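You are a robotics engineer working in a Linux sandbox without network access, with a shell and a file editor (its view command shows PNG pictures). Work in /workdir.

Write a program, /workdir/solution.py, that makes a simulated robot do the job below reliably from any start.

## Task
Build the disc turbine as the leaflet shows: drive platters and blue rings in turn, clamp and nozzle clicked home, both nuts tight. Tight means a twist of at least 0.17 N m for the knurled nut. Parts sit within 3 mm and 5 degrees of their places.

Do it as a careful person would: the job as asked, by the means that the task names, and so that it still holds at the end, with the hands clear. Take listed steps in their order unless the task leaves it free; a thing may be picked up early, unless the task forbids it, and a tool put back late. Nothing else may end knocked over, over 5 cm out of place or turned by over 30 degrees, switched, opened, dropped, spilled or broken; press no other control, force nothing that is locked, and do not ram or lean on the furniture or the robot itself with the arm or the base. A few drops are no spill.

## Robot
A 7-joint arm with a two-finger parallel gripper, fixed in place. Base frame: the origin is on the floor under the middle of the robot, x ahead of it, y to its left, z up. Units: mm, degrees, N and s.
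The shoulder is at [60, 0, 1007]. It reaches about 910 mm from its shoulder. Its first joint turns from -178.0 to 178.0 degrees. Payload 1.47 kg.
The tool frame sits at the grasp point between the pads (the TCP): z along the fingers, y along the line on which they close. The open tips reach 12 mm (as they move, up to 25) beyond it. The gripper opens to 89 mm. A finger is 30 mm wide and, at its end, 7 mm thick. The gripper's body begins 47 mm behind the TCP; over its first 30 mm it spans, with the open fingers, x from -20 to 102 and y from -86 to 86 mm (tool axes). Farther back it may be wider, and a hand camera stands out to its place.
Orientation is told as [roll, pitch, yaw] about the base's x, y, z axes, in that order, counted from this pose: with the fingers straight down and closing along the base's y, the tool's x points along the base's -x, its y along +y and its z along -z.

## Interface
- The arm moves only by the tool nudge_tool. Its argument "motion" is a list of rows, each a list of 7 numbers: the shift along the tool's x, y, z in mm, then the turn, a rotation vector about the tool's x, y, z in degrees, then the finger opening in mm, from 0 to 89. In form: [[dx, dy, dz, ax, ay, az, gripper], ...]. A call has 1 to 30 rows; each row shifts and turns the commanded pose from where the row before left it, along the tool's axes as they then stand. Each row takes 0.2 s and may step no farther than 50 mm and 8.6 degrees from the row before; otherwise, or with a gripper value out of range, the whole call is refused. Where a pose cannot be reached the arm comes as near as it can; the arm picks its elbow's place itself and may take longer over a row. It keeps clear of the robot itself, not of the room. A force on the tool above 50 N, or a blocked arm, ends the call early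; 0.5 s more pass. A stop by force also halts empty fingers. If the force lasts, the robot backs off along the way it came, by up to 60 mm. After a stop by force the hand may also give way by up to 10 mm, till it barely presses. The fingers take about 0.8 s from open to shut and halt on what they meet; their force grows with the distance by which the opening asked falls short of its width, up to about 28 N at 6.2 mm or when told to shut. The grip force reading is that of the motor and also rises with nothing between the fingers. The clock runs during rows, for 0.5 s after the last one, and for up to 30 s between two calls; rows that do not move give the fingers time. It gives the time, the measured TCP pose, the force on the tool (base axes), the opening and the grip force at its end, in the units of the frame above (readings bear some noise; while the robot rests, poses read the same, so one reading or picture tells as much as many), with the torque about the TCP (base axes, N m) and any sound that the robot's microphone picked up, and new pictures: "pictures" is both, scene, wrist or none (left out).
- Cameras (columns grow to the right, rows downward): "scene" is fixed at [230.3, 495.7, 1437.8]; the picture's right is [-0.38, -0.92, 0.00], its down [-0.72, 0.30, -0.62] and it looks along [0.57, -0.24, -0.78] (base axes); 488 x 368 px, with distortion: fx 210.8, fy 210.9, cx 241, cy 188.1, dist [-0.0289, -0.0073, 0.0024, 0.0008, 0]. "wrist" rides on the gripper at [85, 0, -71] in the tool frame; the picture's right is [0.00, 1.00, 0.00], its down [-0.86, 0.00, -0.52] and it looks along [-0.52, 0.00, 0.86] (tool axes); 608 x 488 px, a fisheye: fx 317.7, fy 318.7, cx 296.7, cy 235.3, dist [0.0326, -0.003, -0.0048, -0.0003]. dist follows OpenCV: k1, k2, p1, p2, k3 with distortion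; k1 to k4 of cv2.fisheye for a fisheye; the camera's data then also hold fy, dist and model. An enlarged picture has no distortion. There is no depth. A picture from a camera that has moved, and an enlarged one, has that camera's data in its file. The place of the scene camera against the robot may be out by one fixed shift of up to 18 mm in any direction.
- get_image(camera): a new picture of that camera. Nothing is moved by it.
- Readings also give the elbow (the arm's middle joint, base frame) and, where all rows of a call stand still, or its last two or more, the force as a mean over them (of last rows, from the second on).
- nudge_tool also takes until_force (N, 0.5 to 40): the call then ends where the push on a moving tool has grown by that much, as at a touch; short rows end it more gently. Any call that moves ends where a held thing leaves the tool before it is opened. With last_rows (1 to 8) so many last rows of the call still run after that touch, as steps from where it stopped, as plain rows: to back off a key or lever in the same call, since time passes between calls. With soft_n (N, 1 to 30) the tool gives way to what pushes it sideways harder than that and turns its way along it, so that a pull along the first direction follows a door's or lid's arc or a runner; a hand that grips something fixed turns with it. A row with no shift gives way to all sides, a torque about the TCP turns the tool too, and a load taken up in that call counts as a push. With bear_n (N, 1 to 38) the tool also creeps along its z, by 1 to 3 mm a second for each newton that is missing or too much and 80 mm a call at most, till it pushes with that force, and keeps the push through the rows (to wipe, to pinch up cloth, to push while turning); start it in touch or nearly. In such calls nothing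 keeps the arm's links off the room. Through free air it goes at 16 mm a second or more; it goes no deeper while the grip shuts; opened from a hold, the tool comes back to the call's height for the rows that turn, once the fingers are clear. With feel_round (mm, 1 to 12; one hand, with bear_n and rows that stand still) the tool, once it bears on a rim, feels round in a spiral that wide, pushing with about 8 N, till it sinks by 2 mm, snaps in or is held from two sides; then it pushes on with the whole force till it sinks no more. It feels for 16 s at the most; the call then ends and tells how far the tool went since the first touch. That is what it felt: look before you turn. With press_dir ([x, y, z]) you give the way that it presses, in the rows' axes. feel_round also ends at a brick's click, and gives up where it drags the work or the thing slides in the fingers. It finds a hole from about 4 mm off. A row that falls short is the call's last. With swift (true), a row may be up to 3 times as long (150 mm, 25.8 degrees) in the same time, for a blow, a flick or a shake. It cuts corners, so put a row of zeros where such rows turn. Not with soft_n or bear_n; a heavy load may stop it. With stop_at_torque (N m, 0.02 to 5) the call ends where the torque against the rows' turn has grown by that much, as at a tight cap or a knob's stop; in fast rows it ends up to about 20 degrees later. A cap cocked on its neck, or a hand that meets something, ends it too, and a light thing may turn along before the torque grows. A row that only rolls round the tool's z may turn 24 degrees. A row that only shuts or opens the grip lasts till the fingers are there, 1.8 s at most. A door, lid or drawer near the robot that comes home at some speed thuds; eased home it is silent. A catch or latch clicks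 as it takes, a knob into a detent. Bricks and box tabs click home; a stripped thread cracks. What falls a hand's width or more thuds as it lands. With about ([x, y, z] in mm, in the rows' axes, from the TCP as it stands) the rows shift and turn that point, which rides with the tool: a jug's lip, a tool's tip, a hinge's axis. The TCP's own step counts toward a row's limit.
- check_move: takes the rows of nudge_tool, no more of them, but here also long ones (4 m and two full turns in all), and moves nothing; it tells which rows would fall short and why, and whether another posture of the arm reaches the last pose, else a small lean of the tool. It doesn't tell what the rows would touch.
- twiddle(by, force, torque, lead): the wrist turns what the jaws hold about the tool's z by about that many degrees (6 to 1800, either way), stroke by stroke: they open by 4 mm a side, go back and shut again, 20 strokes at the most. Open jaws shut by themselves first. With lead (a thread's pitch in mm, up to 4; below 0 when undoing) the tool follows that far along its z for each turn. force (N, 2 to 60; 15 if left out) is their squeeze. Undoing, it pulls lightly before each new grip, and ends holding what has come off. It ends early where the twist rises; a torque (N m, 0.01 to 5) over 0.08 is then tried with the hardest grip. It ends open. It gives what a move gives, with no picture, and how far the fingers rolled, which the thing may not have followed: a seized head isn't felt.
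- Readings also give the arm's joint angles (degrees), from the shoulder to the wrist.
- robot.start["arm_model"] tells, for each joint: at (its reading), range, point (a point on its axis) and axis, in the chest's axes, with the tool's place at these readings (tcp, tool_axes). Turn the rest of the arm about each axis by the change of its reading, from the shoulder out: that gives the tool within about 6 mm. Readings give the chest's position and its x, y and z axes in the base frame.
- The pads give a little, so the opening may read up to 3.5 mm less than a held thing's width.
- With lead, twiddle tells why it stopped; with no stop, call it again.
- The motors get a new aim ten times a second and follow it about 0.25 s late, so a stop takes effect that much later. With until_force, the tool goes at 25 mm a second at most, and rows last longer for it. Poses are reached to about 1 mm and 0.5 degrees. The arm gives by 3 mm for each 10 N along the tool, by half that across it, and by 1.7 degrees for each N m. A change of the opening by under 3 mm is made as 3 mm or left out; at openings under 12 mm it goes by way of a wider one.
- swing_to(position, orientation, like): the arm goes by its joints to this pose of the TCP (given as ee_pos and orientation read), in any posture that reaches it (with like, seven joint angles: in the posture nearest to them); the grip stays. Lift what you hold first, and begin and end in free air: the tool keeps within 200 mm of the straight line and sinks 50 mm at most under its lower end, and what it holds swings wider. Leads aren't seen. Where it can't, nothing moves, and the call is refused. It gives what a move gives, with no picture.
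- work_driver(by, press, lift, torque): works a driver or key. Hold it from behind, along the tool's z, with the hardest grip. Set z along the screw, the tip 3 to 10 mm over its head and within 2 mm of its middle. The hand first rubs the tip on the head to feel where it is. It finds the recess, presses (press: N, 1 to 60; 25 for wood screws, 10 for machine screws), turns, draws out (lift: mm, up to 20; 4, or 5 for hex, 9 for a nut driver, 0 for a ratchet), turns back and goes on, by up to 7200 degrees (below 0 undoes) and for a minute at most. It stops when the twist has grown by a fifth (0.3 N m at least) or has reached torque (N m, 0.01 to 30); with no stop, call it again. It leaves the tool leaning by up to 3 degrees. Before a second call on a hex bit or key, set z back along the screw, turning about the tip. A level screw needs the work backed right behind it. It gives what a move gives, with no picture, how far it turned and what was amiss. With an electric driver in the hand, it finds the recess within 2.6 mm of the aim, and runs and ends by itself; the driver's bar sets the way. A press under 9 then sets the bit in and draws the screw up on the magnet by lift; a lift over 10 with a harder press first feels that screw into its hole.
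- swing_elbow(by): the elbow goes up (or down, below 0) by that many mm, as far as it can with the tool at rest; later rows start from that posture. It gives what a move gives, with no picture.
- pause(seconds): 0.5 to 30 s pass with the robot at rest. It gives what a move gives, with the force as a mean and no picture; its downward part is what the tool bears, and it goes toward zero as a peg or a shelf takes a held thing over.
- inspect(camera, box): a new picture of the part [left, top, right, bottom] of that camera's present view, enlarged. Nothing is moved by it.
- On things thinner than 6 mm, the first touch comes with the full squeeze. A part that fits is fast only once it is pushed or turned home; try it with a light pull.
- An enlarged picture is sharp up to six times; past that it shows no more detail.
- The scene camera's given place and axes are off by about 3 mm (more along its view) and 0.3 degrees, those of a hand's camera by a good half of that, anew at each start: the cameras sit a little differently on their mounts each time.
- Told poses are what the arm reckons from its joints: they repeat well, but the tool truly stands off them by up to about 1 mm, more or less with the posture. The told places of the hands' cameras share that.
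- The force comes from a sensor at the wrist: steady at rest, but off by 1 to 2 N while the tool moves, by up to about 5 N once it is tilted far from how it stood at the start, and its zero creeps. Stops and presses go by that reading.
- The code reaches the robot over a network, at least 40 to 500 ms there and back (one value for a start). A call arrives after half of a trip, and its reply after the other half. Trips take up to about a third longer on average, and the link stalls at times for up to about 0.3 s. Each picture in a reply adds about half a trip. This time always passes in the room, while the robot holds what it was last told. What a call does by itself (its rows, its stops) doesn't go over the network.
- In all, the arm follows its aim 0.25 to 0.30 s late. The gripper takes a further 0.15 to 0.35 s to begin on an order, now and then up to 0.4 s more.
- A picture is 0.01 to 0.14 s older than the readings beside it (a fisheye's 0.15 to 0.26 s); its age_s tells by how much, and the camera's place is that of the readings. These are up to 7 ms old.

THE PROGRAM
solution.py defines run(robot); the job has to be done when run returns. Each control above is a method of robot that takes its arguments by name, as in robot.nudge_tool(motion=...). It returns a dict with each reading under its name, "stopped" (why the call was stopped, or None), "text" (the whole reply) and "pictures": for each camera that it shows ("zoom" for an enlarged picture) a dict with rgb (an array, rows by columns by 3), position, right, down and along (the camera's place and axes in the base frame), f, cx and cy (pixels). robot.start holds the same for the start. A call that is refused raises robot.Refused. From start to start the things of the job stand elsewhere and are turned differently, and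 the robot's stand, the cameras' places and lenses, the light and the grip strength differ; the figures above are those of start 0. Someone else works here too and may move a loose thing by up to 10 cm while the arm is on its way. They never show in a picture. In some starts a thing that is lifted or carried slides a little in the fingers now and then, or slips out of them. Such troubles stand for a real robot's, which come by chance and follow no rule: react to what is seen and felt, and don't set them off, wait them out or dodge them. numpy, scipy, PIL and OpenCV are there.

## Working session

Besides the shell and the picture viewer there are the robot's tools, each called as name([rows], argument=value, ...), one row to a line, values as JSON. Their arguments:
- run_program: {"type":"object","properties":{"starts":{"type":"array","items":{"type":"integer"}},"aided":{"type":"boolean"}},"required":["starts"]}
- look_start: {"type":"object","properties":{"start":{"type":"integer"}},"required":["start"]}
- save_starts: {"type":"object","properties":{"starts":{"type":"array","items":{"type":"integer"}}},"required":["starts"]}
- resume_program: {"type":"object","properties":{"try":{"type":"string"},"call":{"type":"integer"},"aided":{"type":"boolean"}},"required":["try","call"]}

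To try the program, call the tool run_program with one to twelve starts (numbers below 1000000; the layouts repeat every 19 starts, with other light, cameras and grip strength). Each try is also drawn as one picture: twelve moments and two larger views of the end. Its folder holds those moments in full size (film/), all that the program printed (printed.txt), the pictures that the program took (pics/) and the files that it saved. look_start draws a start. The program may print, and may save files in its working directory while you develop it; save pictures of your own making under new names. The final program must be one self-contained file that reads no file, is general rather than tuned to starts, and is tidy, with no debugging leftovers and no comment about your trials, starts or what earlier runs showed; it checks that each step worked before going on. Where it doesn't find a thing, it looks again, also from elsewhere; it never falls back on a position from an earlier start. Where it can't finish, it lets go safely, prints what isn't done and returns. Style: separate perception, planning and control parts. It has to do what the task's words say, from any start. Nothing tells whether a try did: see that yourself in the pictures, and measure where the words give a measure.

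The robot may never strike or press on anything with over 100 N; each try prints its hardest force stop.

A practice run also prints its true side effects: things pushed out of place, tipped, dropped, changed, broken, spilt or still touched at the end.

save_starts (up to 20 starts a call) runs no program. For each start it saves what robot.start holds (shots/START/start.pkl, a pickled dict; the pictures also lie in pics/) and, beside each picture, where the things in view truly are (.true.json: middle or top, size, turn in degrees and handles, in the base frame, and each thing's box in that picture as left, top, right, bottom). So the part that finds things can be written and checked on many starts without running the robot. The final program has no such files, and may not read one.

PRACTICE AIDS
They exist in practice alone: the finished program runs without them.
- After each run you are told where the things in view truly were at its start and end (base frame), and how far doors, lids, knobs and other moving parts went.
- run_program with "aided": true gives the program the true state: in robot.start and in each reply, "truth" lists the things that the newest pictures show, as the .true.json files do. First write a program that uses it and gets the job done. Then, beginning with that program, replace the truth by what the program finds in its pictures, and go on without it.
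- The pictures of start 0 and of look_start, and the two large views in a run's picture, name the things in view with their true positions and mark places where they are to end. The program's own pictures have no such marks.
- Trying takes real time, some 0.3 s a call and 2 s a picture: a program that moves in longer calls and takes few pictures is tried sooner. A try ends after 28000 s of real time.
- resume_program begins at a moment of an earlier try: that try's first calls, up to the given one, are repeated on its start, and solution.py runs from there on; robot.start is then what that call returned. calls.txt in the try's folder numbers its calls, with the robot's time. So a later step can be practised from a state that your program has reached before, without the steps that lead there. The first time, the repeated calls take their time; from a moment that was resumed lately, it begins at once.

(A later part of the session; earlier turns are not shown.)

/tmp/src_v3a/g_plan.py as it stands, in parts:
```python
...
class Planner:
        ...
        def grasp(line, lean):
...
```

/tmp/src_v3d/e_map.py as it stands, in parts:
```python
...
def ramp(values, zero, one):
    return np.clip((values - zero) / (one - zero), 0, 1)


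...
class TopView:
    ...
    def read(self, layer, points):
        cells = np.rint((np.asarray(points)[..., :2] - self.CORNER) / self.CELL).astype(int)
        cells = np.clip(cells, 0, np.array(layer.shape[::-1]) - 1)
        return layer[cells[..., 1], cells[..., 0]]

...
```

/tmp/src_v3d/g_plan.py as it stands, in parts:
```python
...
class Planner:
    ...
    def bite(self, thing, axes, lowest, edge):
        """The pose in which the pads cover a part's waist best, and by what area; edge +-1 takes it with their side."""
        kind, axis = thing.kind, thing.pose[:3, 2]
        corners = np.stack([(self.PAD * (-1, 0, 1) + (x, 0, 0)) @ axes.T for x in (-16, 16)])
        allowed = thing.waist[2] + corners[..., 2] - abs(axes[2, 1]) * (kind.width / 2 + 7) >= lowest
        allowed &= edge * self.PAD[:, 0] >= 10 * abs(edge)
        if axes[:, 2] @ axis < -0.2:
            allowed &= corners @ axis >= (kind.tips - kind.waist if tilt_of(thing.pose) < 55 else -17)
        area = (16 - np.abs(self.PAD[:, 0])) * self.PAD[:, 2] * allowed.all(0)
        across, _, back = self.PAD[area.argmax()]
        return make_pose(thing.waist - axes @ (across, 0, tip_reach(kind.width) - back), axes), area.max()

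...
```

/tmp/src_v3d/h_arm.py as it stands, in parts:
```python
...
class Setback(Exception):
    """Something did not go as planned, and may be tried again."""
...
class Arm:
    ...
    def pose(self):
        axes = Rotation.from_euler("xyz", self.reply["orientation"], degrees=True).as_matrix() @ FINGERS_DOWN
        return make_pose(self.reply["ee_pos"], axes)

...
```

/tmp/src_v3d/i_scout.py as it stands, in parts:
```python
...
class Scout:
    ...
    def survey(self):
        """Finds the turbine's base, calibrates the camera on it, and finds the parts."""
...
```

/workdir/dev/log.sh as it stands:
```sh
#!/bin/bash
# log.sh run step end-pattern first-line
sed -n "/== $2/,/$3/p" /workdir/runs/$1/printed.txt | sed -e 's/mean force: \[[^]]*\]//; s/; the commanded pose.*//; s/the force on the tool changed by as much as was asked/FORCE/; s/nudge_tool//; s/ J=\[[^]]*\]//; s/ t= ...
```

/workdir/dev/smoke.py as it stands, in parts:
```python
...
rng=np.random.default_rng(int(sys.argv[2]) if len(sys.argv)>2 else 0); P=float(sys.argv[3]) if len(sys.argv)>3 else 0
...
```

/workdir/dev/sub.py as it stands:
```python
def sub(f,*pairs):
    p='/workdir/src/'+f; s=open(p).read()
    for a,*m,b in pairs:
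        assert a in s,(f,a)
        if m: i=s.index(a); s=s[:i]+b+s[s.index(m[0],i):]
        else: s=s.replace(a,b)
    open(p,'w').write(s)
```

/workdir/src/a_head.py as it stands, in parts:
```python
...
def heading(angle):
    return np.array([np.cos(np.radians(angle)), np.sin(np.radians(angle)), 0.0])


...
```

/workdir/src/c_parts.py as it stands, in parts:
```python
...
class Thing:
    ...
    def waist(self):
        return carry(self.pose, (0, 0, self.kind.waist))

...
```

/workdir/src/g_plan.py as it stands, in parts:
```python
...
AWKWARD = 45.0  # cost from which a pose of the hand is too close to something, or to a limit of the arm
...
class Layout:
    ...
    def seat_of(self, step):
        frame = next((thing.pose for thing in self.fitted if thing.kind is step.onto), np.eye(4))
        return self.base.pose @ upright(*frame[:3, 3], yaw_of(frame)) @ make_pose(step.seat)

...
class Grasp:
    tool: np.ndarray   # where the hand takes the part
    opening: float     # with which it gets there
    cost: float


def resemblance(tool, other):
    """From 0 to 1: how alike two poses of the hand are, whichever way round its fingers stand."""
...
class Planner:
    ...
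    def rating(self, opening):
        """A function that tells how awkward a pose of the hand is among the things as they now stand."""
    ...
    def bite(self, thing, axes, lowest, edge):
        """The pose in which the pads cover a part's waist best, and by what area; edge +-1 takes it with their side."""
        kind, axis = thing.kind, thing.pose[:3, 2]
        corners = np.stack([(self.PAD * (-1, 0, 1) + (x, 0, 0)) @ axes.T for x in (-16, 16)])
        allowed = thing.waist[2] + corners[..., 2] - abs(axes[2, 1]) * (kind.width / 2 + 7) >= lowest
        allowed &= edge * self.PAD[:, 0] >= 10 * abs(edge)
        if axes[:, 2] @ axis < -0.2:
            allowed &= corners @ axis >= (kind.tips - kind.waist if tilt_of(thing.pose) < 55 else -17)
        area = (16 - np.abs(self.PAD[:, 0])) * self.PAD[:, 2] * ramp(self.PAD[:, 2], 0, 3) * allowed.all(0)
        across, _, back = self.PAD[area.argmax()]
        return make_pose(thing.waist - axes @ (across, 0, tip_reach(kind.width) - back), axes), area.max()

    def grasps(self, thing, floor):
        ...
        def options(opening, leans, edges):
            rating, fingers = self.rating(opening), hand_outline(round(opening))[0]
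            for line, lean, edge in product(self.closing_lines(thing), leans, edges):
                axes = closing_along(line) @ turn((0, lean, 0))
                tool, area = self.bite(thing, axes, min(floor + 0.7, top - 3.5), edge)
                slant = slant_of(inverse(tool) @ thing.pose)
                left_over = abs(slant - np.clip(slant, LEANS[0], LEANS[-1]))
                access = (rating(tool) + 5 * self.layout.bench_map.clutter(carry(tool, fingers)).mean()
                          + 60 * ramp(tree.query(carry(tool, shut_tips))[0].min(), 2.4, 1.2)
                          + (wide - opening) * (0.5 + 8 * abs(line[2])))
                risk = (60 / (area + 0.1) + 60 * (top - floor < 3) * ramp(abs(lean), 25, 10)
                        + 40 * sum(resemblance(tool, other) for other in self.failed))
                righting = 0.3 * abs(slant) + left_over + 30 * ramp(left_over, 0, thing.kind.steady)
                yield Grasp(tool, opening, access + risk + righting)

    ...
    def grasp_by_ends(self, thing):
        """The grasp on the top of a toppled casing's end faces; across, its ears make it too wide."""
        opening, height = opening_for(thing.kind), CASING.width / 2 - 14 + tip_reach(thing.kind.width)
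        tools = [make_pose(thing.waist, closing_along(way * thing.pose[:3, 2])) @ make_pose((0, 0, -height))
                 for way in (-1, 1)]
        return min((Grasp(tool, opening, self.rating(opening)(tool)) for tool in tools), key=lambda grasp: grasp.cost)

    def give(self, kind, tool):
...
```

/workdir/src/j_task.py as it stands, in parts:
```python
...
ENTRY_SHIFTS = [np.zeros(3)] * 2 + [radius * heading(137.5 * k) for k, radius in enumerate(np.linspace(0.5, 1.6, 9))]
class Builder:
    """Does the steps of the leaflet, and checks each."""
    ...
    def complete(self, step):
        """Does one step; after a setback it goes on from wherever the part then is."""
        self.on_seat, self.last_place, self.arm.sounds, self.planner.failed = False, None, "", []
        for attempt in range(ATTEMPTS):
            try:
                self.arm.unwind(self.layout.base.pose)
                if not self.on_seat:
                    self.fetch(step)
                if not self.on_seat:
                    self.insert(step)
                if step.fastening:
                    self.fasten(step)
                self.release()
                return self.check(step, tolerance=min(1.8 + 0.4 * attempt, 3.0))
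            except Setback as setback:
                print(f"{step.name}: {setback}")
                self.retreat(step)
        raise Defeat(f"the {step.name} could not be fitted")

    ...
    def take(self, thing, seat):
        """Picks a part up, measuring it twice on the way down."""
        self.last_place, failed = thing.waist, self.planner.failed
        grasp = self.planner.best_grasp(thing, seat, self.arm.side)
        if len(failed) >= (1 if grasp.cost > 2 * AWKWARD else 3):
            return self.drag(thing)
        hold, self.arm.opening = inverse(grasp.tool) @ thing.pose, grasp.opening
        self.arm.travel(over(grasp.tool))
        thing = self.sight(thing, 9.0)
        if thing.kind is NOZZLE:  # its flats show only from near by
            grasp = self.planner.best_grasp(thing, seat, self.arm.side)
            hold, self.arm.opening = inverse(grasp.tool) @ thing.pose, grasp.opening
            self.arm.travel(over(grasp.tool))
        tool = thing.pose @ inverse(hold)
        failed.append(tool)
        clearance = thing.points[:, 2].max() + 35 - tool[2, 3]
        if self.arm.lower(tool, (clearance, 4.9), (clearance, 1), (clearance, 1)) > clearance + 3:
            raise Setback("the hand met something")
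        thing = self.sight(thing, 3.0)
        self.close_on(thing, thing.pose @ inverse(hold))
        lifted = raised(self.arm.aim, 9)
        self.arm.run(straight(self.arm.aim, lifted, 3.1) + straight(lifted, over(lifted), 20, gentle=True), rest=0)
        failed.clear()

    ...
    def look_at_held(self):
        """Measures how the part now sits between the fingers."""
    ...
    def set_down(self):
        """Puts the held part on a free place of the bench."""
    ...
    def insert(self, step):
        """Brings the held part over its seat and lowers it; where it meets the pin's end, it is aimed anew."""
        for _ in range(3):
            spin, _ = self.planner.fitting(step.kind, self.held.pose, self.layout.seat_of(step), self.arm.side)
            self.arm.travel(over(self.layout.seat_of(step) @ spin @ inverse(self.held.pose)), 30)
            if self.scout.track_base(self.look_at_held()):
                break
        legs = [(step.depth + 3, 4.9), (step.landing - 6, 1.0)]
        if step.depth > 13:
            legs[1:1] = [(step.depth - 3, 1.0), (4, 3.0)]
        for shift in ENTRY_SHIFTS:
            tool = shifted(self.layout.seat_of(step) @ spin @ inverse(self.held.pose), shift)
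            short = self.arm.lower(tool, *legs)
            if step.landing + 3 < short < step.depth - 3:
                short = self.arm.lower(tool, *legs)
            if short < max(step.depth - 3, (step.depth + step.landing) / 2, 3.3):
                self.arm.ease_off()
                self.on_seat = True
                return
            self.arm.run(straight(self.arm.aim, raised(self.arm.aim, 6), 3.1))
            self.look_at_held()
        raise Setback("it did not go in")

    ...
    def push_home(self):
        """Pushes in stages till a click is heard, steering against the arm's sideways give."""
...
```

View /tmp/a.png

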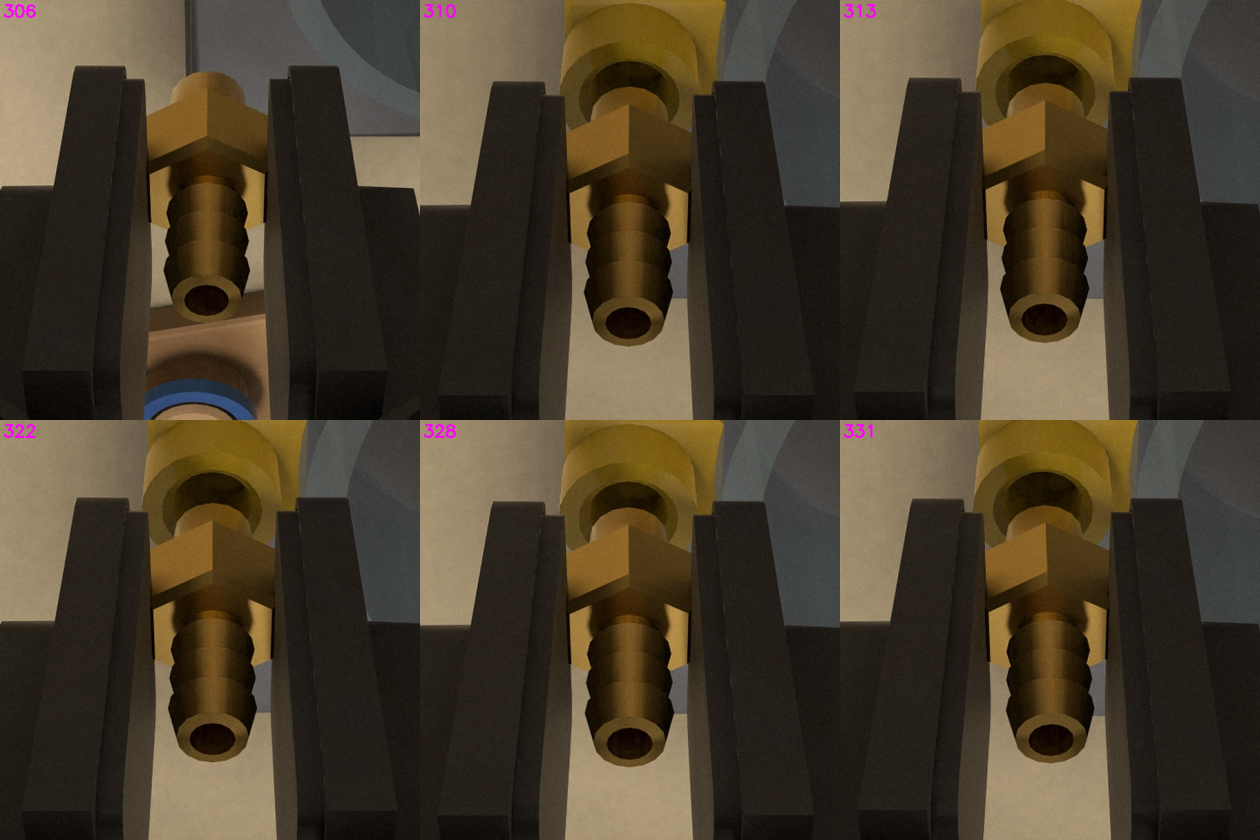

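```bash
cd /workdir && for d in 018_start202 021_start206 021_start208; do echo "--- $d"; W=230 dev/log.sh $d nozzle "== cover" | grep -vE "inspect" | sed -n '/fit base/,$p' | sed -E 's/ T=[^ ]*//; s/change.*//; s/stopped in //' | grep -v "fit base" | cut -c1-125 | head -56; done
```

```text
--- 018_start202
#235 {24,uf: 6.0} p=[425.9,323.9,832.5] o=[0.3,1.9,-44.8] F=[0.1,0.2,0.9] w=14.0 row 20: FORCE
 lower [ 0.3 -0. 8.1]
#236 {4} p=[425.9,323.9,838.6] o=[0.4,1.9,-44.8] F=[0.2,0.2,-0.2] w=14.0 
 fit nozzle score 0.58 at [425.52 324.66 804.79] yaw 15.3 tilt 0.3 
#238 {15,uf: 6.0} p=[425.5,323.8,832.2] o=[0.4,1.9,-44.8] F=[0.2,0.2,1.1] w=14.0 row 11: FORCE
 lower [ 0.2 -0.3 7.8]
#239 {4} p=[425.5,324.2,838.6] o=[0.4,1.9,-44.8] F=[0.3,0.2,0.1] w=14.0 
 fit nozzle score 0.59 at [424.93 324.88 804.69] yaw 15.3 tilt 0.3 
#241 {16,uf: 6.0} p=[426.1,324.5,833.1] o=[0.3,1.9,-44.8] F=[0.0,0.2,0.5] w=14.0 row 10: FORCE
 lower [0. 0.3 8.6]
#242 {4} p=[425.9,324.3,839.2] o=[0.4,1.9,-44.8] F=[0.0,0.4,-0.1] w=14.0 
 fit nozzle score 0.59 at [425.41 325.2 805.31] yaw 15.3 tilt 0.3 
#244 {16,uf: 6.0} p=[425.3,324.8,832.8] o=[0.0,1.5,-44.8] F=[0.0,0.4,0.6] w=14.0 row 11: FORCE
 lower [0.4 0.3 8.3]
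#245 {4} p=[424.9,324.7,838.6] o=[0.1,1.5,-44.8] F=[0.3,0.5,-0.2] w=14.0 
 fit nozzle score 0.58 at [424.29 325.42 805.38] yaw 15.2 tilt 0.9 
#247 {16,uf: 6.0} p=[426.0,323.5,832.6] o=[-0.1,2.2,-44.8] F=[-0.1,0.0,0.8] w=14.0 row 10: FORCE
 lower [0.1 0.6 8.8]
#248 {4} p=[426.0,323.3,838.3] o=[-0.1,2.2,-44.8] F=[0.1,0.3,0.0] w=14.0 
 fit nozzle score 0.58 at [425. 323.89 804.3 ] yaw 15.2 tilt 1.4 
#250 {16,uf: 6.0} p=[425.6,325.7,833.6] o=[-0.1,1.0,-44.9] F=[-0.3,-0.2,0.6] w=14.0 row 10: FORCE
 lower [-0.2 0.3 9. ]
#251 {4} p=[425.8,324.7,839.6] o=[0.0,1.0,-44.9] F=[0.1,0.1,-0.1] w=14.0 
 fit nozzle score 0.58 at [424.74 325.69 806.26] yaw 14.7 tilt 0.4 
#253 {16,uf: 6.0} p=[425.2,323.7,832.2] o=[0.3,1.4,-44.4] F=[0.1,0.2,0.8] w=14.0 row 10: FORCE
 lower [0.2 0.3 8.3]
#254 {4} p=[424.6,323.6,838.4] o=[0.3,1.4,-44.4] F=[0.1,0.3,0.0] w=14.0 
 fit nozzle score 0.58 at [423.68 324.44 804.88] yaw 15.6 tilt 0.2 
#256 {16,uf: 6.0} p=[426.9,323.6,833.6] o=[0.3,1.5,-44.9] F=[0.0,0.0,0.1] w=14.0 row 9: FORCE
 lower [0.1 0.3 9.5]
#257 {4} p=[426.9,323.3,840.0] o=[0.3,1.4,-44.9] F=[0.4,0.1,-0.1] w=14.0 
 fit nozzle score 0.58 at [426.51 323.76 805.61] yaw 15.1 tilt 1.1 
#259 {15,uf: 6.0} p=[423.9,325.7,833.2] o=[0.1,0.3,-44.9] F=[0.1,0.2,0.1] w=14.0 row 8: FORCE
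 lower [-0.6 -0.4 8.2]
#260 {4} p=[424.3,326.0,839.8] o=[0.1,0.3,-44.9] F=[0.2,0.2,-0.1] w=14.0 
 fit nozzle score 0.59 at [424.01 326.19 805.5 ] yaw 15.2 tilt 0.4 
#262 {16,uf: 6.0} p=[424.9,324.0,831.7] o=[0.0,0.6,-44.9] F=[0.2,0.3,0.8] w=14.0 row 13: FORCE
 lower [0.3 0.9 6.8]
#263 {2} p=[424.5,323.5,831.8] o=[0.2,0.6,-44.8] F=[0.2,0.9,4.0] w=14.0 
#264 {2} p=[424.4,323.5,830.7] o=[0.3,0.6,-44.8] F=[-0.2,0.5,7.3] w=14.0 
#265 {2} p=[424.3,323.5,830.2] o=[0.4,0.5,-44.9] F=[0.2,0.0,9.9] w=14.0 
#266 {2} p=[424.5,323.6,829.3] o=[0.4,0.5,-44.8] F=[-1.2,-1.2,13.6] w=14.0 
#267 {2} p=[423.9,323.4,825.4] o=[0.6,0.5,-44.8] F=[0.7,1.0,9.8] w=14.0 heard: snap
#268 {2} p=[423.7,323.4,825.4] o=[0.5,0.5,-44.9] F=[0.5,0.4,0.7] w=14.0 
#269 {1} p=[423.7,323.4,825.4] o=[0.5,0.5,-44.9] F=[0.2,0.0,0.3] w=26.0 
#270 {7} p=[423.5,323.8,880.0] o=[0.5,0.5,-44.9] F=[0.1,0.2,0.3] w=26.0 
 fit nozzle score 0.66 at [423.87 323.74 791.52] yaw -44.2 tilt 0.9 
 error [-0.98 -1. 0.95] 0.9
== cover
--- 021_start206
#233 {24,uf: 6.0} p=[457.5,167.9,832.0] o=[-0.3,2.2,112.0] F=[-0.8,-0.2,1.5] w=14.0 row 19: FORCE
 lower [0.8 0. 8. ]
#234 {4} p=[457.4,167.8,837.8] o=[-0.4,2.2,112.0] F=[-0.2,0.1,0.0] w=14.0 
 fit nozzle score 0.60 at [458.11 166.4 804.06] yaw 51.8 tilt 0.4 
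#236 {16,uf: 6.0} p=[458.6,167.6,832.9] o=[-0.2,1.8,112.1] F=[-0.7,-0.3,1.2] w=14.0 row 12: FORCE
 lower [ 1.2 -0.2 8. ]
#237 {4} p=[458.4,167.6,838.3] o=[-0.2,1.8,112.1] F=[-0.2,0.1,-0.1] w=14.0 
 fit nozzle score 0.60 at [458.78 166.35 804.64] yaw 52.0 tilt 0.2 
#239 {15,uf: 6.0} p=[458.9,167.9,833.1] o=[-0.2,1.8,112.1] F=[-0.6,0.1,1.2] w=14.0 row 10: FORCE
 lower [0.8 0.1 8.2]
#240 {4} p=[458.9,167.6,838.8] o=[-0.2,1.8,112.1] F=[-0.2,0.2,0.0] w=14.0 
 fit nozzle score 0.60 at [458.96 166.86 804.56] yaw 52.0 tilt 0.6 
#242 {15,uf: 6.0} p=[458.1,167.5,832.7] o=[-0.6,1.5,112.1] F=[-0.4,0.1,1.2] w=14.0 row 11: FORCE
 lower [ 0.6 -0. 7.3]
#243 {4} p=[458.1,167.1,838.7] o=[-0.6,1.5,112.1] F=[-0.1,0.1,-0.1] w=14.0 
 fit nozzle score 0.59 at [458.51 165.95 805.42] yaw 52.3 tilt 0.7 
#245 {16,uf: 6.0} p=[457.8,167.2,832.3] o=[-0.5,2.2,112.1] F=[-0.5,0.1,1.3] w=14.0 row 12: FORCE
 lower [ 0.1 -0.3 7.8]
#246 {4} p=[457.8,167.3,838.0] o=[-0.6,2.2,112.1] F=[0.0,0.1,-0.1] w=14.0 
 fit nozzle score 0.61 at [458.51 166.04 803.91] yaw 52.2 tilt 0.6 
#248 {16,uf: 6.0} p=[458.8,167.8,833.1] o=[-0.2,1.8,112.1] F=[-0.4,-0.1,1.1] w=14.0 row 11: FORCE
 lower [ 0.7 -0.6 7.8]
#249 {4} p=[458.9,167.5,838.8] o=[-0.2,1.8,112.1] F=[-0.4,0.2,0.2] w=14.0 
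 fit nozzle score 0.58 at [459.18 165.87 805.58] yaw 51.7 tilt 0.3 
#251 {16,uf: 6.0} p=[457.3,167.5,832.4] o=[-0.2,1.8,112.1] F=[-0.6,0.1,1.5] w=14.0 row 11: FORCE
 lower [ 0.7 -0.8 8. ]
#252 {4} p=[457.2,167.7,838.5] o=[-0.2,1.8,112.1] F=[-0.2,0.0,0.2] w=14.0 
 fit nozzle score 0.57 at [457.3 166.27 804.53] yaw 52.4 tilt 1.4 
#254 {16,uf: 6.0} p=[459.9,166.3,834.2] o=[-0.4,0.4,111.6] F=[0.1,0.1,0.3] w=14.0 row 10: FORCE
 lower [ 0.6 -0.4 9. ]
#255 {4} p=[459.5,166.0,839.7] o=[-0.4,0.4,111.6] F=[-0.3,-0.1,0.1] w=14.0 
 fit nozzle score 0.54 at [459.22 166.3 804.53] yaw 51.8 tilt 0.9 
#257 {16,uf: 6.0} p=[458.8,167.1,833.4] o=[-0.4,-0.3,111.6] F=[-0.8,0.3,1.3] w=14.0 row 13: FORCE
 lower [ 0.5 -0.1 7. ]
#258 {4} p=[458.4,167.2,838.7] o=[-0.5,-0.3,111.6] F=[-0.2,0.0,0.1] w=14.0 
 fit nozzle score 0.56 at [458.19 167.59 804.02] yaw 50.1 tilt 0.3 
#260 {16,uf: 6.0} p=[458.1,165.3,831.7] o=[0.0,0.0,113.7] F=[-0.5,-0.1,0.2] w=14.0 row 13: FORCE
 lower [0.4 0.1 5.8]
#261 {2} p=[457.7,165.2,831.8] o=[-0.3,0.0,113.6] F=[1.0,0.6,3.2] w=14.0 
#262 {2} p=[457.7,165.2,831.4] o=[-0.3,0.0,113.6] F=[-0.1,-0.1,6.5] w=14.0 
#263 {2} p=[457.7,165.0,830.4] o=[-0.5,0.0,113.7] F=[-0.4,0.7,9.3] w=14.0 
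#264 {2} p=[457.7,165.1,829.9] o=[-0.6,0.1,113.6] F=[-0.7,-0.2,11.9] w=14.0 
#265 {2} p=[457.4,164.9,826.3] o=[-0.8,0.1,113.6] F=[1.6,0.0,9.3] w=14.0 heard: snap
#266 {2} p=[457.0,164.8,826.5] o=[-0.7,0.1,113.6] F=[-0.3,0.4,-0.9] w=14.0 
#267 {1} p=[457.3,165.1,827.0] o=[-0.7,0.1,113.6] F=[-0.2,-0.1,0.2] w=25.9 
#268 {7} p=[457.8,164.7,880.9] o=[-0.7,0.1,113.6] F=[-0.3,0.1,0.3] w=25.9 
 fit nozzle score 0.67 at [457.23 165.12 791.88] yaw 54.2 tilt 0.4 
 error [-0.82 -1.56 0.68] 0.4
== cover
--- 021_start208
#229 {24,uf: 6.0} p=[444.8,372.1,832.3] o=[0.2,1.7,128.2] F=[-0.1,-0.3,1.1] w=14.1 row 21: FORCE
 lower [ 0.5 -0.5 7.2]
#230 {4} p=[444.7,372.0,838.4] o=[0.2,1.7,128.2] F=[0.1,-0.2,-0.1] w=14.1 
 fit nozzle score 0.61 at [445.4 371.07 804.06] yaw 68.3 tilt 0.1 
#232 {15,uf: 6.0} p=[444.9,372.0,832.9] o=[0.2,1.7,128.2] F=[-0.4,-0.3,1.5] w=14.1 row 11: FORCE
 lower [ 0.2 -0.3 8. ]
#233 {4} p=[444.7,371.7,838.8] o=[0.2,1.7,128.2] F=[0.1,-0.3,0.0] w=14.1 
 fit nozzle score 0.60 at [445.25 370.93 803.81] yaw 68.5 tilt 0.3 
#235 {16,uf: 6.0} p=[445.7,371.0,833.7] o=[0.2,1.7,127.7] F=[-0.5,-0.1,1.0] w=14.1 row 11: FORCE
 lower [ 0.2 -0.9 8.1]
#236 {4} p=[445.6,370.9,839.1] o=[0.2,1.7,127.7] F=[0.1,0.1,0.1] w=14.1 
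 fit nozzle score 0.60 at [446.09 370.21 804.32] yaw 67.7 tilt 1.3 
#238 {16,uf: 6.0} p=[444.9,372.6,832.9] o=[0.4,2.8,128.2] F=[0.1,-0.1,0.9] w=14.1 row 11: FORCE
 lower [ 0.9 -0.4 7.6]
#239 {4} p=[444.4,372.3,839.4] o=[0.4,2.8,128.2] F=[0.0,-0.3,0.0] w=14.1 
 fit nozzle score 0.56 at [445.27 371.5 803.38] yaw 68.4 tilt 1.2 
#241 {16,uf: 6.0} p=[445.7,370.6,832.4] o=[0.0,1.6,128.3] F=[0.0,-0.2,1.1] w=14.1 row 14: FORCE
 lower [ 0.6 -0. 5.8]
#242 {2} p=[445.6,370.5,832.3] o=[0.1,1.6,127.8] F=[0.1,0.5,5.0] w=14.1 
#243 {2} p=[445.5,370.4,832.2] o=[0.0,1.6,127.8] F=[-0.3,0.3,7.9] w=14.1 
#244 {2} p=[445.3,370.2,831.9] o=[-0.2,1.5,127.8] F=[-0.9,0.4,10.4] w=14.1 
#245 {2} p=[444.8,370.2,829.4] o=[-0.2,1.6,127.8] F=[-0.1,-0.6,11.1] w=14.1 
#246 {2} p=[444.8,369.8,826.0] o=[-0.3,1.5,127.9] F=[0.4,1.4,9.3] w=14.1 heard: snap
#247 {2} p=[445.2,369.5,825.9] o=[-0.3,1.6,128.0] F=[-0.2,0.8,0.7] w=14.1 
#248 {1} p=[445.6,368.7,825.5] o=[-0.3,1.6,128.0] F=[0.0,-0.1,0.5] w=25.8 
#249 {7} p=[445.4,368.9,879.9] o=[-0.3,1.6,128.0] F=[0.1,-0.2,0.0] w=25.8 
 fit nozzle score 0.62 at [445.37 369.69 789.78] yaw -52.1 tilt 1.3 
 error [-0.11 -1.57 -0.81] 1.3
== cover
```

```bash
cd /workdir && python3 - <<'E'
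exec(open('dev/sub.py').read())
sub('g_plan.py',
("* self.PAD[:, 2] * ramp(self.PAD[:, 2], 0, 3) * allowed.all(0)","* self.PAD[:, 2] * allowed.all(0)"),
("        allowed &= edge * self.PAD[:, 0] >= 10 * abs(edge)\n","        allowed &= edge * self.PAD[:, 0] >= 10 * abs(edge)\n        allowed &= self.PAD[:, 2] >= min(0.4 * (thing.waist[2] - lowest), 2.5)  # or the tips ride up over it\n"),
("    cost: float\n\n\ndef resemblance","    hazard: float      # the part of the cost that is for getting at the part and holding it\n    cost: float\n\n\ndef resemblance"),
("Grasp(tool, opening, access + risk + righting)","Grasp(tool, opening, access + risk, access + risk + righting)"),
("        return min((Grasp(tool, opening, self.rating(opening)(tool)) for tool in tools), key=lambda grasp: grasp.cost)\n",
 "        return Grasp(min(tools, key=self.rating(opening)), opening, 0.0, 0.0)\n"))
sub('j_task.py',
("(1 if grasp.cost > 2 * AWKWARD else 3)","(1 if grasp.hazard > 1.8 * AWKWARD else 3)"),
('''            if short < max(step.depth - 3,''','''            if step.fastening == "plug" and short < step.depth:  # under a push the socket's mouth guides it in
                self.push_home()
                short = 0.0 if self.arm.clicked else self.look_at_held().pose[2, 3] - self.layout.seat_of(step)[2, 3]
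            if short < max(step.depth - 3,'''),
('''        raise Setback("it did not go in")''','''        if step.fastening:
            self.set_down()
        raise Setback("it did not go in")'''))
E
cat > dev/e10.py <<'E'


_full = run
def run(robot):
    global ARCS, ATTEMPTS
    import os
    s = int(os.environ.get('S9') or os.getcwd().split('start')[-1]); rng = np.random.default_rng(s)
    ARCS, ATTEMPTS = ARCS[:1], 3
    b = Builder(robot)
    b.scout.survey()
    st = {q.name: q for q in b.steps}
    b.steps = [st['casing']]; b.complete(st['casing'])
    if s % 2: ENTRY_SHIFTS[0] = 1.2 * heading(rng.uniform(0, 360))
    print('shift:', ENTRY_SHIFTS[0])
    b.steps = [st['nozzle']]; b.complete(st['nozzle'])
E
awk 'length>120' src/*; dev/mk.sh dev dev/e10.py; S9=55 python3 dev/smoke.py 016_start47 1 2>&1 | grep -E "^[a-z]+( [0-9])?: |Error|Traceback|real|stray" | cut -c1-150 | tail -8; sed -n '/def fasten/,/def sight_on/p' src/j_task.py | head -3
```

```text
2154 solution.py
shift: [ 0.59 -1.04  0.  ]
                                                                                                                                                      
    def fasten(self, step):
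        """Brings a part that is on its pin or in its socket home."""
        if step.fastening == "thread":
```

run_program(starts=[57,58,59,60,61,62,63,65,67,69], aided=true)

```text
start 57: the program ran to its end; ended at 148 s after 69 calls; force stops 0; side effects: none; picture: runs/025_start57/film.png
truly, at the start (base frame, mm): turbine base middle [422.0, 277.0, 779.0], turned 137.0 degrees; rotor hub middle [302.0, 236.0, 759.0], turned 17.0 degrees; drive platter middle [211.0, 396.0, 762.0], turned -42.0 degrees; spacer ring middle [472.0, 88.0, 760.0], turned -43.0 degrees; drive platter middle [308.0, 366.0, 762.0], turned -42.0 degrees; spacer ring middle [511.0, 131.0, 760.0], turned -43.0 degrees; drive platter middle [269.0, 459.0, 762.0], turned -42.0 degrees; spacer ring middle [550.0, 173.0, 760.0], turned -43.0 degrees; drive platter middle [366.0, 429.0, 762.0], turned -42.0 degrees; spacer ring middle [590.0, 216.0, 760.0], turned -43.0 degrees; drive platter middle [327.0, 523.0, 762.0], turned -42.0 degrees; turbine casing middle [564.0, 10.0, 762.0], turned 130.0 degrees; turbine cover middle [693.0, 190.0, 751.0], turned -138.0 degrees; platter clamp middle [160.0, 325.0, 745.0], turned 163.0 degrees; air nozzle middle [613.0, 315.0, 756.0], turned 18.0 degrees; knurled nut middle [415.0, 157.0, 750.0], turned 125.0 degrees
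truly, at the end (base frame, mm): turbine base middle [422.0, 277.0, 779.0], turned 137.0 degrees; rotor hub middle [302.0, 236.0, 759.0], turned 17.0 degrees; drive platter middle [211.0, 396.0, 762.0], turned -42.0 degrees; spacer ring middle [472.0, 88.0, 760.0], turned -43.0 degrees; drive platter middle [308.0, 366.0, 762.0], turned -42.0 degrees; spacer ring middle [511.0, 131.0, 760.0], turned -43.0 degrees; drive platter middle [269.0, 459.0, 762.0], turned -42.0 degrees; spacer ring middle [550.0, 173.0, 760.0], turned -43.0 degrees; drive platter middle [366.0, 429.0, 762.0], turned -42.0 degrees; spacer ring middle [590.0, 216.0, 760.0], turned -43.0 degrees; drive platter middle [327.0, 523.0, 762.0], turned -42.0 degrees; turbine casing middle [428.0, 284.0, 777.0], turned 137.0 degrees; turbine cover middle [693.0, 190.0, 751.0], turned -138.0 degrees; platter clamp middle [160.0, 325.0, 745.0], turned 163.0 degrees; air nozzle middle [455.0, 314.0, 807.0], turned 78.0 degrees; knurled nut middle [415.0, 157.0, 750.0], turned 125.0 degrees
5.7 g=0.0 J=[30, 18, 10, 120, -7, 42, 87] mean force: [0.14, -0.01, 1.02]
#68 r2 nudge_tool {'motion': 7} t=147.9 p=[453.6, 315.3, 880.4] o=[-0.2, 2.0, 137.8] F=[0.0, -0.3, 0.2] T=[0.05, 0.01, 0.01] w=26.1 g=0.1 J=[30, 12, 10, 117, -5, 50, 85] mean force: [-0.01, -0.39, 0.21]
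#69 r2 inspect
       truth air nozzle [455, 314, 807, 2] y78.0
     fit nozzle score 0.56 at [454.28 313.81 791.4 ] yaw 138.7 tilt 1.7 change [-1.47 -1.73 -5.89 -1.69 -0.4   1.05]
   error [-1.35 -2.2   1.12] 1.7
                                                                                                                                                                                                                                                                                                                                                                                                                                                                                                                                                                                                                                                                                                                                                                                                                                                                                                                                                                                                                                                                                                                                                                                                                                                                                                                                                                                                                                                                                                                                                                                                                                                                                                                                                                                                                                                                                                                                                                                                                                                                       real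 239 calls 70

start 58: the program ran to its end; ended at 188 s after 70 calls; force stops 0; side effects: none; picture: runs/025_start58/film.png
truly, at the start (base frame, mm): turbine base middle [586.0, 367.0, 779.0], turned 49.0 degrees; rotor hub middle [234.0, 397.0, 759.0], turned -80.0 degrees; drive platter middle [291.0, 490.0, 762.0], turned -45.0 degrees; spacer ring middle [518.0, 137.0, 760.0], turned -43.0 degrees; drive platter middle [386.0, 455.0, 762.0], turned -45.0 degrees; spacer ring middle [558.0, 180.0, 760.0], turned -43.0 degrees; drive platter middle [351.0, 551.0, 762.0], turned -45.0 degrees; spacer ring middle [598.0, 222.0, 760.0], turned -43.0 degrees; drive platter middle [447.0, 516.0, 762.0], turned -45.0 degrees; spacer ring middle [638.0, 264.0, 760.0], turned -43.0 degrees; drive platter middle [412.0, 612.0, 762.0], turned -45.0 degrees; turbine casing middle [635.0, 63.0, 762.0], turned -149.0 degrees; turbine cover middle [794.0, 195.0, 751.0], turned 38.0 degrees; platter clamp middle [412.0, 244.0, 745.0], turned 79.0 degrees; air nozzle middle [459.0, 292.0, 756.0], turned -71.0 degrees; knurled nut middle [508.0, 235.0, 750.0], turned 133.0 degrees
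truly, at the end (base frame, mm): turbine base middle [586.0, 367.0, 779.0], turned 49.0 degrees; rotor hub middle [234.0, 397.0, 759.0], turned -80.0 degrees; drive platter middle [291.0, 490.0, 762.0], turned -45.0 degrees; spacer ring middle [518.0, 137.0, 760.0], turned -43.0 degrees; drive platter middle [386.0, 455.0, 762.0], turned -45.0 degrees; spacer ring middle [558.0, 180.0, 760.0], turned -43.0 degrees; drive platter middle [351.0, 551.0, 762.0], turned -45.0 degrees; spacer ring middle [598.0, 222.0, 760.0], turned -43.0 degrees; drive platter middle [447.0, 516.0, 762.0], turned -45.0 degrees; spacer ring middle [638.0, 264.0, 760.0], turned -43.0 degrees; drive platter middle [412.0, 612.0, 762.0], turned -45.0 degrees; turbine casing middle [579.0, 374.0, 777.0], turned -132.0 degrees; turbine cover middle [794.0, 195.0, 751.0], turned 38.0 degrees; platter clamp middle [412.0, 244.0, 745.0], turned 79.0 degrees; air nozzle middle [548.0, 401.0, 807.0], turned -72.0 degrees; knurled nut middle [508.0, 235.0, 750.0], turned 133.0 degrees
g=0.1 J=[63, 44, -31, 84, 24, 58, 98] mean force: [-0.65, -0.01, 2.38]
#69 r3 nudge_tool {'motion': 7} t=186.7 p=[548.3, 401.2, 880.2] o=[-0.9, 0.4, 108.3] F=[0.3, 0.4, -0.2] T=[-0.08, 0.05, -0.01] w=26.0 g=0.1 J=[63, 40, -32, 81, 22, 64, 99] mean force: [0.14, 0.39, -0.16]
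#70 r2 inspect
       truth air nozzle [548, 401, 807, 1] y-72.0
     fit nozzle score 0.59 at [549.11 400.53 791.27] yaw -131.4 tilt 1.7 change [ 0.16 -0.58 -6.13 -0.95 -1.38  0.12]
   error [ 0.54 -0.84  0.88] 1.7
                                                                                                                                                                                                                                                                                                                                                                                                                                                                                                                                                                                                                                                                                                                                                                                                                                                                                                                                                                                                                                                                                                                                                                                                                                                                                                                                                                                                                                                                                                                                                                                                                                                                                                                                                                                                                                                                                                                                                                                                                                                                       real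 280 calls 71

start 59: the program ran to its end; ended at 150 s after 71 calls; force stops 0; side effects: none; picture: runs/025_start59/film.png
truly, at the start (base frame, mm): turbine base middle [465.0, 284.0, 779.0], turned -53.0 degrees; rotor hub middle [234.0, 310.0, 759.0], turned -70.0 degrees; drive platter middle [278.0, 440.0, 762.0], turned -44.0 degrees; spacer ring middle [499.0, 119.0, 760.0], turned -45.0 degrees; drive platter middle [374.0, 407.0, 762.0], turned -44.0 degrees; spacer ring middle [540.0, 161.0, 760.0], turned -45.0 degrees; drive platter middle [338.0, 502.0, 762.0], turned -44.0 degrees; spacer ring middle [581.0, 202.0, 760.0], turned -45.0 degrees; drive platter middle [434.0, 469.0, 762.0], turned -44.0 degrees; spacer ring middle [622.0, 243.0, 760.0], turned -45.0 degrees; drive platter middle [398.0, 564.0, 762.0], turned -44.0 degrees; turbine casing middle [606.0, 40.0, 762.0], turned 144.0 degrees; turbine cover middle [740.0, 227.0, 751.0], turned 53.0 degrees; platter clamp middle [424.0, 168.0, 745.0], turned 143.0 degrees; air nozzle middle [340.0, 283.0, 756.0], turned -135.0 degrees; knurled nut middle [557.0, 405.0, 750.0], turned -108.0 degrees
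truly, at the end (base frame, mm): turbine base middle [465.0, 284.0, 779.0], turned -53.0 degrees; rotor hub middle [234.0, 310.0, 759.0], turned -70.0 degrees; drive platter middle [278.0, 440.0, 762.0], turned -44.0 degrees; spacer ring middle [499.0, 119.0, 760.0], turned -45.0 degrees; drive platter middle [374.0, 407.0, 762.0], turned -44.0 degrees; spacer ring middle [540.0, 161.0, 760.0], turned -45.0 degrees; drive platter middle [338.0, 502.0, 762.0], turned -44.0 degrees; spacer ring middle [581.0, 202.0, 760.0], turned -45.0 degrees; drive platter middle [434.0, 469.0, 762.0], turned -44.0 degrees; spacer ring middle [622.0, 243.0, 760.0], turned -45.0 degrees; drive platter middle [398.0, 564.0, 762.0], turned -44.0 degrees; turbine casing middle [472.0, 290.0, 777.0], turned 127.0 degrees; turbine cover middle [740.0, 227.0, 751.0], turned 53.0 degrees; platter clamp middle [424.0, 168.0, 745.0], turned 143.0 degrees; air nozzle middle [505.0, 315.0, 807.0], turned -113.0 degrees; knurled nut middle [557.0, 405.0, 750.0], turned -108.0 degrees
126.4 tilt 1.5 change [-1.68 -1.72 -4.88 -0.89  1.24 -0.83]
   error [-2.02 -1.96  2.13] 1.5
nozzle: it does not sit right
#70 r1 nudge_tool {'motion': 5} t=149.7 p=[505.8, 315.2, 880.4] o=[-0.3, 1.0, 127.2] F=[0.1, 0.1, -0.4] T=[0.0, -0.01, -0.02] w=26.1 g=0.1 J=[46, 20, -12, 107, 4, 54, 86] mean force: [0.11, 0.13, -0.38]
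#71 r2 inspect
     fit nozzle score 0.66 at [505.84 314.65 792.16] yaw 126.9 tilt 0.1 change [-1.99 -1.44 -5.54  0.06 -0.03 -0.31]
   error [-1.98 -1.42  1.46] 0.1
                                                                                                                                                                                                                                                                                                                                                                                                                                                                                                                                                                                                                                                                                                                                                                                                                                                                                                                                                                                                                                                                                                                                                                                                                                                                                                                                                                                                                                                                                                                                                                                                                                                                                                                                                                                                                                                                                                                                                                                                                                                                       real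 251 calls 72

start 60: the program ran to its end; ended at 167 s after 70 calls; force stops 0; side effects: none; picture: runs/025_start60/film.png
truly, at the start (base frame, mm): turbine base middle [500.0, 368.0, 779.0], turned -45.0 degrees; rotor hub middle [132.0, 406.0, 759.0], turned -44.0 degrees; drive platter middle [194.0, 454.0, 762.0], turned -45.0 degrees; spacer ring middle [468.0, 136.0, 760.0], turned -43.0 degrees; drive platter middle [289.0, 420.0, 762.0], turned -45.0 degrees; spacer ring middle [507.0, 179.0, 760.0], turned -43.0 degrees; drive platter middle [255.0, 515.0, 762.0], turned -45.0 degrees; spacer ring middle [547.0, 221.0, 760.0], turned -43.0 degrees; drive platter middle [350.0, 481.0, 762.0], turned -45.0 degrees; spacer ring middle [587.0, 264.0, 760.0], turned -43.0 degrees; drive platter middle [315.0, 576.0, 762.0], turned -45.0 degrees; turbine casing middle [588.0, 85.0, 762.0], turned -122.0 degrees; turbine cover middle [715.0, 185.0, 751.0], turned 32.0 degrees; platter clamp middle [338.0, 305.0, 745.0], turned -27.0 degrees; air nozzle middle [678.0, 316.0, 756.0], turned 104.0 degrees; knurled nut middle [507.0, 529.0, 750.0], turned -112.0 degrees
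truly, at the end (base frame, mm): turbine base middle [499.0, 368.0, 779.0], turned -45.0 degrees; rotor hub middle [132.0, 406.0, 759.0], turned -44.0 degrees; drive platter middle [194.0, 454.0, 762.0], turned -45.0 degrees; spacer ring middle [468.0, 136.0, 760.0], turned -43.0 degrees; drive platter middle [289.0, 420.0, 762.0], turned -45.0 degrees; spacer ring middle [507.0, 179.0, 760.0], turned -43.0 degrees; drive platter middle [255.0, 515.0, 762.0], turned -45.0 degrees; spacer ring middle [547.0, 221.0, 760.0], turned -43.0 degrees; drive platter middle [350.0, 481.0, 762.0], turned -45.0 degrees; spacer ring middle [587.0, 264.0, 760.0], turned -43.0 degrees; drive platter middle [315.0, 576.0, 762.0], turned -45.0 degrees; turbine casing middle [493.0, 360.0, 777.0], turned -45.0 degrees; turbine cover middle [715.0, 185.0, 751.0], turned 32.0 degrees; platter clamp middle [338.0, 305.0, 745.0], turned -27.0 degrees; air nozzle middle [463.0, 330.0, 807.0], turned 76.0 degrees; knurled nut middle [507.0, 529.0, 750.0], turned -112.0 degrees
g=0.1 J=[46, 20, -8, 116, 5, 44, -101] mean force: [-0.36, 0.4, -0.15]
#69 r2 nudge_tool {'motion': 7} t=166.7 p=[463.8, 329.8, 879.9] o=[0.5, 0.7, -43.8] F=[-0.4, 0.1, -0.3] T=[-0.03, -0.05, 0.01] w=26.0 g=0.0 J=[46, 15, -8, 113, 4, 52, -100] mean force: [-0.39, 0.11, -0.21]
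#70 r2 inspect
       truth air nozzle [463, 330, 807, 1] y76.0
     fit nozzle score 0.64 at [463.27 330.59 791.55] yaw -43.7 tilt 0.3 change [-0.21 -0.47 -6.09  0.14 -0.29  0.59]
   error [-0.13 -0.43  0.91] 0.3
                                                                                                                                                                                                                                                                                                                                                                                                                                                                                                                                                                                                                                                                                                                                                                                                                                                                                                                                                                                                                                                                                                                                                                                                                                                                                                                                                                                                                                                                                                                                                                                                                                                                                                                                                                                                                                                                                                                                                                                                                                                                       real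 253 calls 71

start 61: the program ran to its end; ended at 180 s after 68 calls; force stops 0; side effects: none; picture: runs/025_start61/film.png
truly, at the start (base frame, mm): turbine base middle [524.0, 336.0, 779.0], turned -55.0 degrees; rotor hub middle [383.0, 229.0, 759.0], turned 50.0 degrees; drive platter middle [229.0, 416.0, 762.0], turned -47.0 degrees; spacer ring middle [522.0, 126.0, 760.0], turned -42.0 degrees; drive platter middle [323.0, 378.0, 762.0], turned -47.0 degrees; spacer ring middle [561.0, 169.0, 760.0], turned -42.0 degrees; drive platter middle [292.0, 475.0, 762.0], turned -47.0 degrees; spacer ring middle [600.0, 212.0, 760.0], turned -42.0 degrees; drive platter middle [386.0, 437.0, 762.0], turned -47.0 degrees; spacer ring middle [639.0, 255.0, 760.0], turned -42.0 degrees; drive platter middle [354.0, 534.0, 762.0], turned -47.0 degrees; turbine casing middle [590.0, 48.0, 762.0], turned -122.0 degrees; turbine cover middle [700.0, 140.0, 751.0], turned -53.0 degrees; platter clamp middle [454.0, 572.0, 745.0], turned -104.0 degrees; air nozzle middle [480.0, 190.0, 756.0], turned 159.0 degrees; knurled nut middle [444.0, 245.0, 750.0], turned -19.0 degrees
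truly, at the end (base frame, mm): turbine base middle [524.0, 336.0, 779.0], turned -55.0 degrees; rotor hub middle [383.0, 229.0, 759.0], turned 50.0 degrees; drive platter middle [229.0, 416.0, 762.0], turned -47.0 degrees; spacer ring middle [522.0, 126.0, 760.0], turned -42.0 degrees; drive platter middle [323.0, 378.0, 762.0], turned -47.0 degrees; spacer ring middle [561.0, 169.0, 760.0], turned -42.0 degrees; drive platter middle [292.0, 475.0, 762.0], turned -47.0 degrees; spacer ring middle [600.0, 212.0, 760.0], turned -42.0 degrees; drive platter middle [386.0, 437.0, 762.0], turned -47.0 degrees; spacer ring middle [639.0, 255.0, 760.0], turned -42.0 degrees; drive platter middle [354.0, 534.0, 762.0], turned -47.0 degrees; turbine casing middle [517.0, 331.0, 777.0], turned -55.0 degrees; turbine cover middle [700.0, 140.0, 751.0], turned -53.0 degrees; platter clamp middle [454.0, 572.0, 745.0], turned -104.0 degrees; air nozzle middle [483.0, 307.0, 808.0], turned 125.0 degrees; knurled nut middle [444.0, 245.0, 750.0], turned -19.0 degrees
w=25.9 g=0.0 J=[32, 20, 3, 116, 2, 44, -91] mean force: [0.04, -0.26, 0.26]
#67 r2 nudge_tool {'motion': 7} t=178.8 p=[484.7, 305.6, 880.4] o=[0.5, 2.1, -55.0] F=[0.2, -0.1, 0.3] T=[0.0, 0.03, -0.01] w=25.9 g=0.0 J=[32, 15, 4, 113, 2, 52, -91] mean force: [0.15, -0.07, 0.26]
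#68 r2 inspect
       truth air nozzle [483, 307, 808, 2] y125.0
     fit nozzle score 0.68 at [483.63 306.74 791.56] yaw -54.8 tilt 1.5 change [ 0.03  0.28 -6.03  1.43  0.59  0.16]
   error [-0.13  0.67  0.97] 1.5
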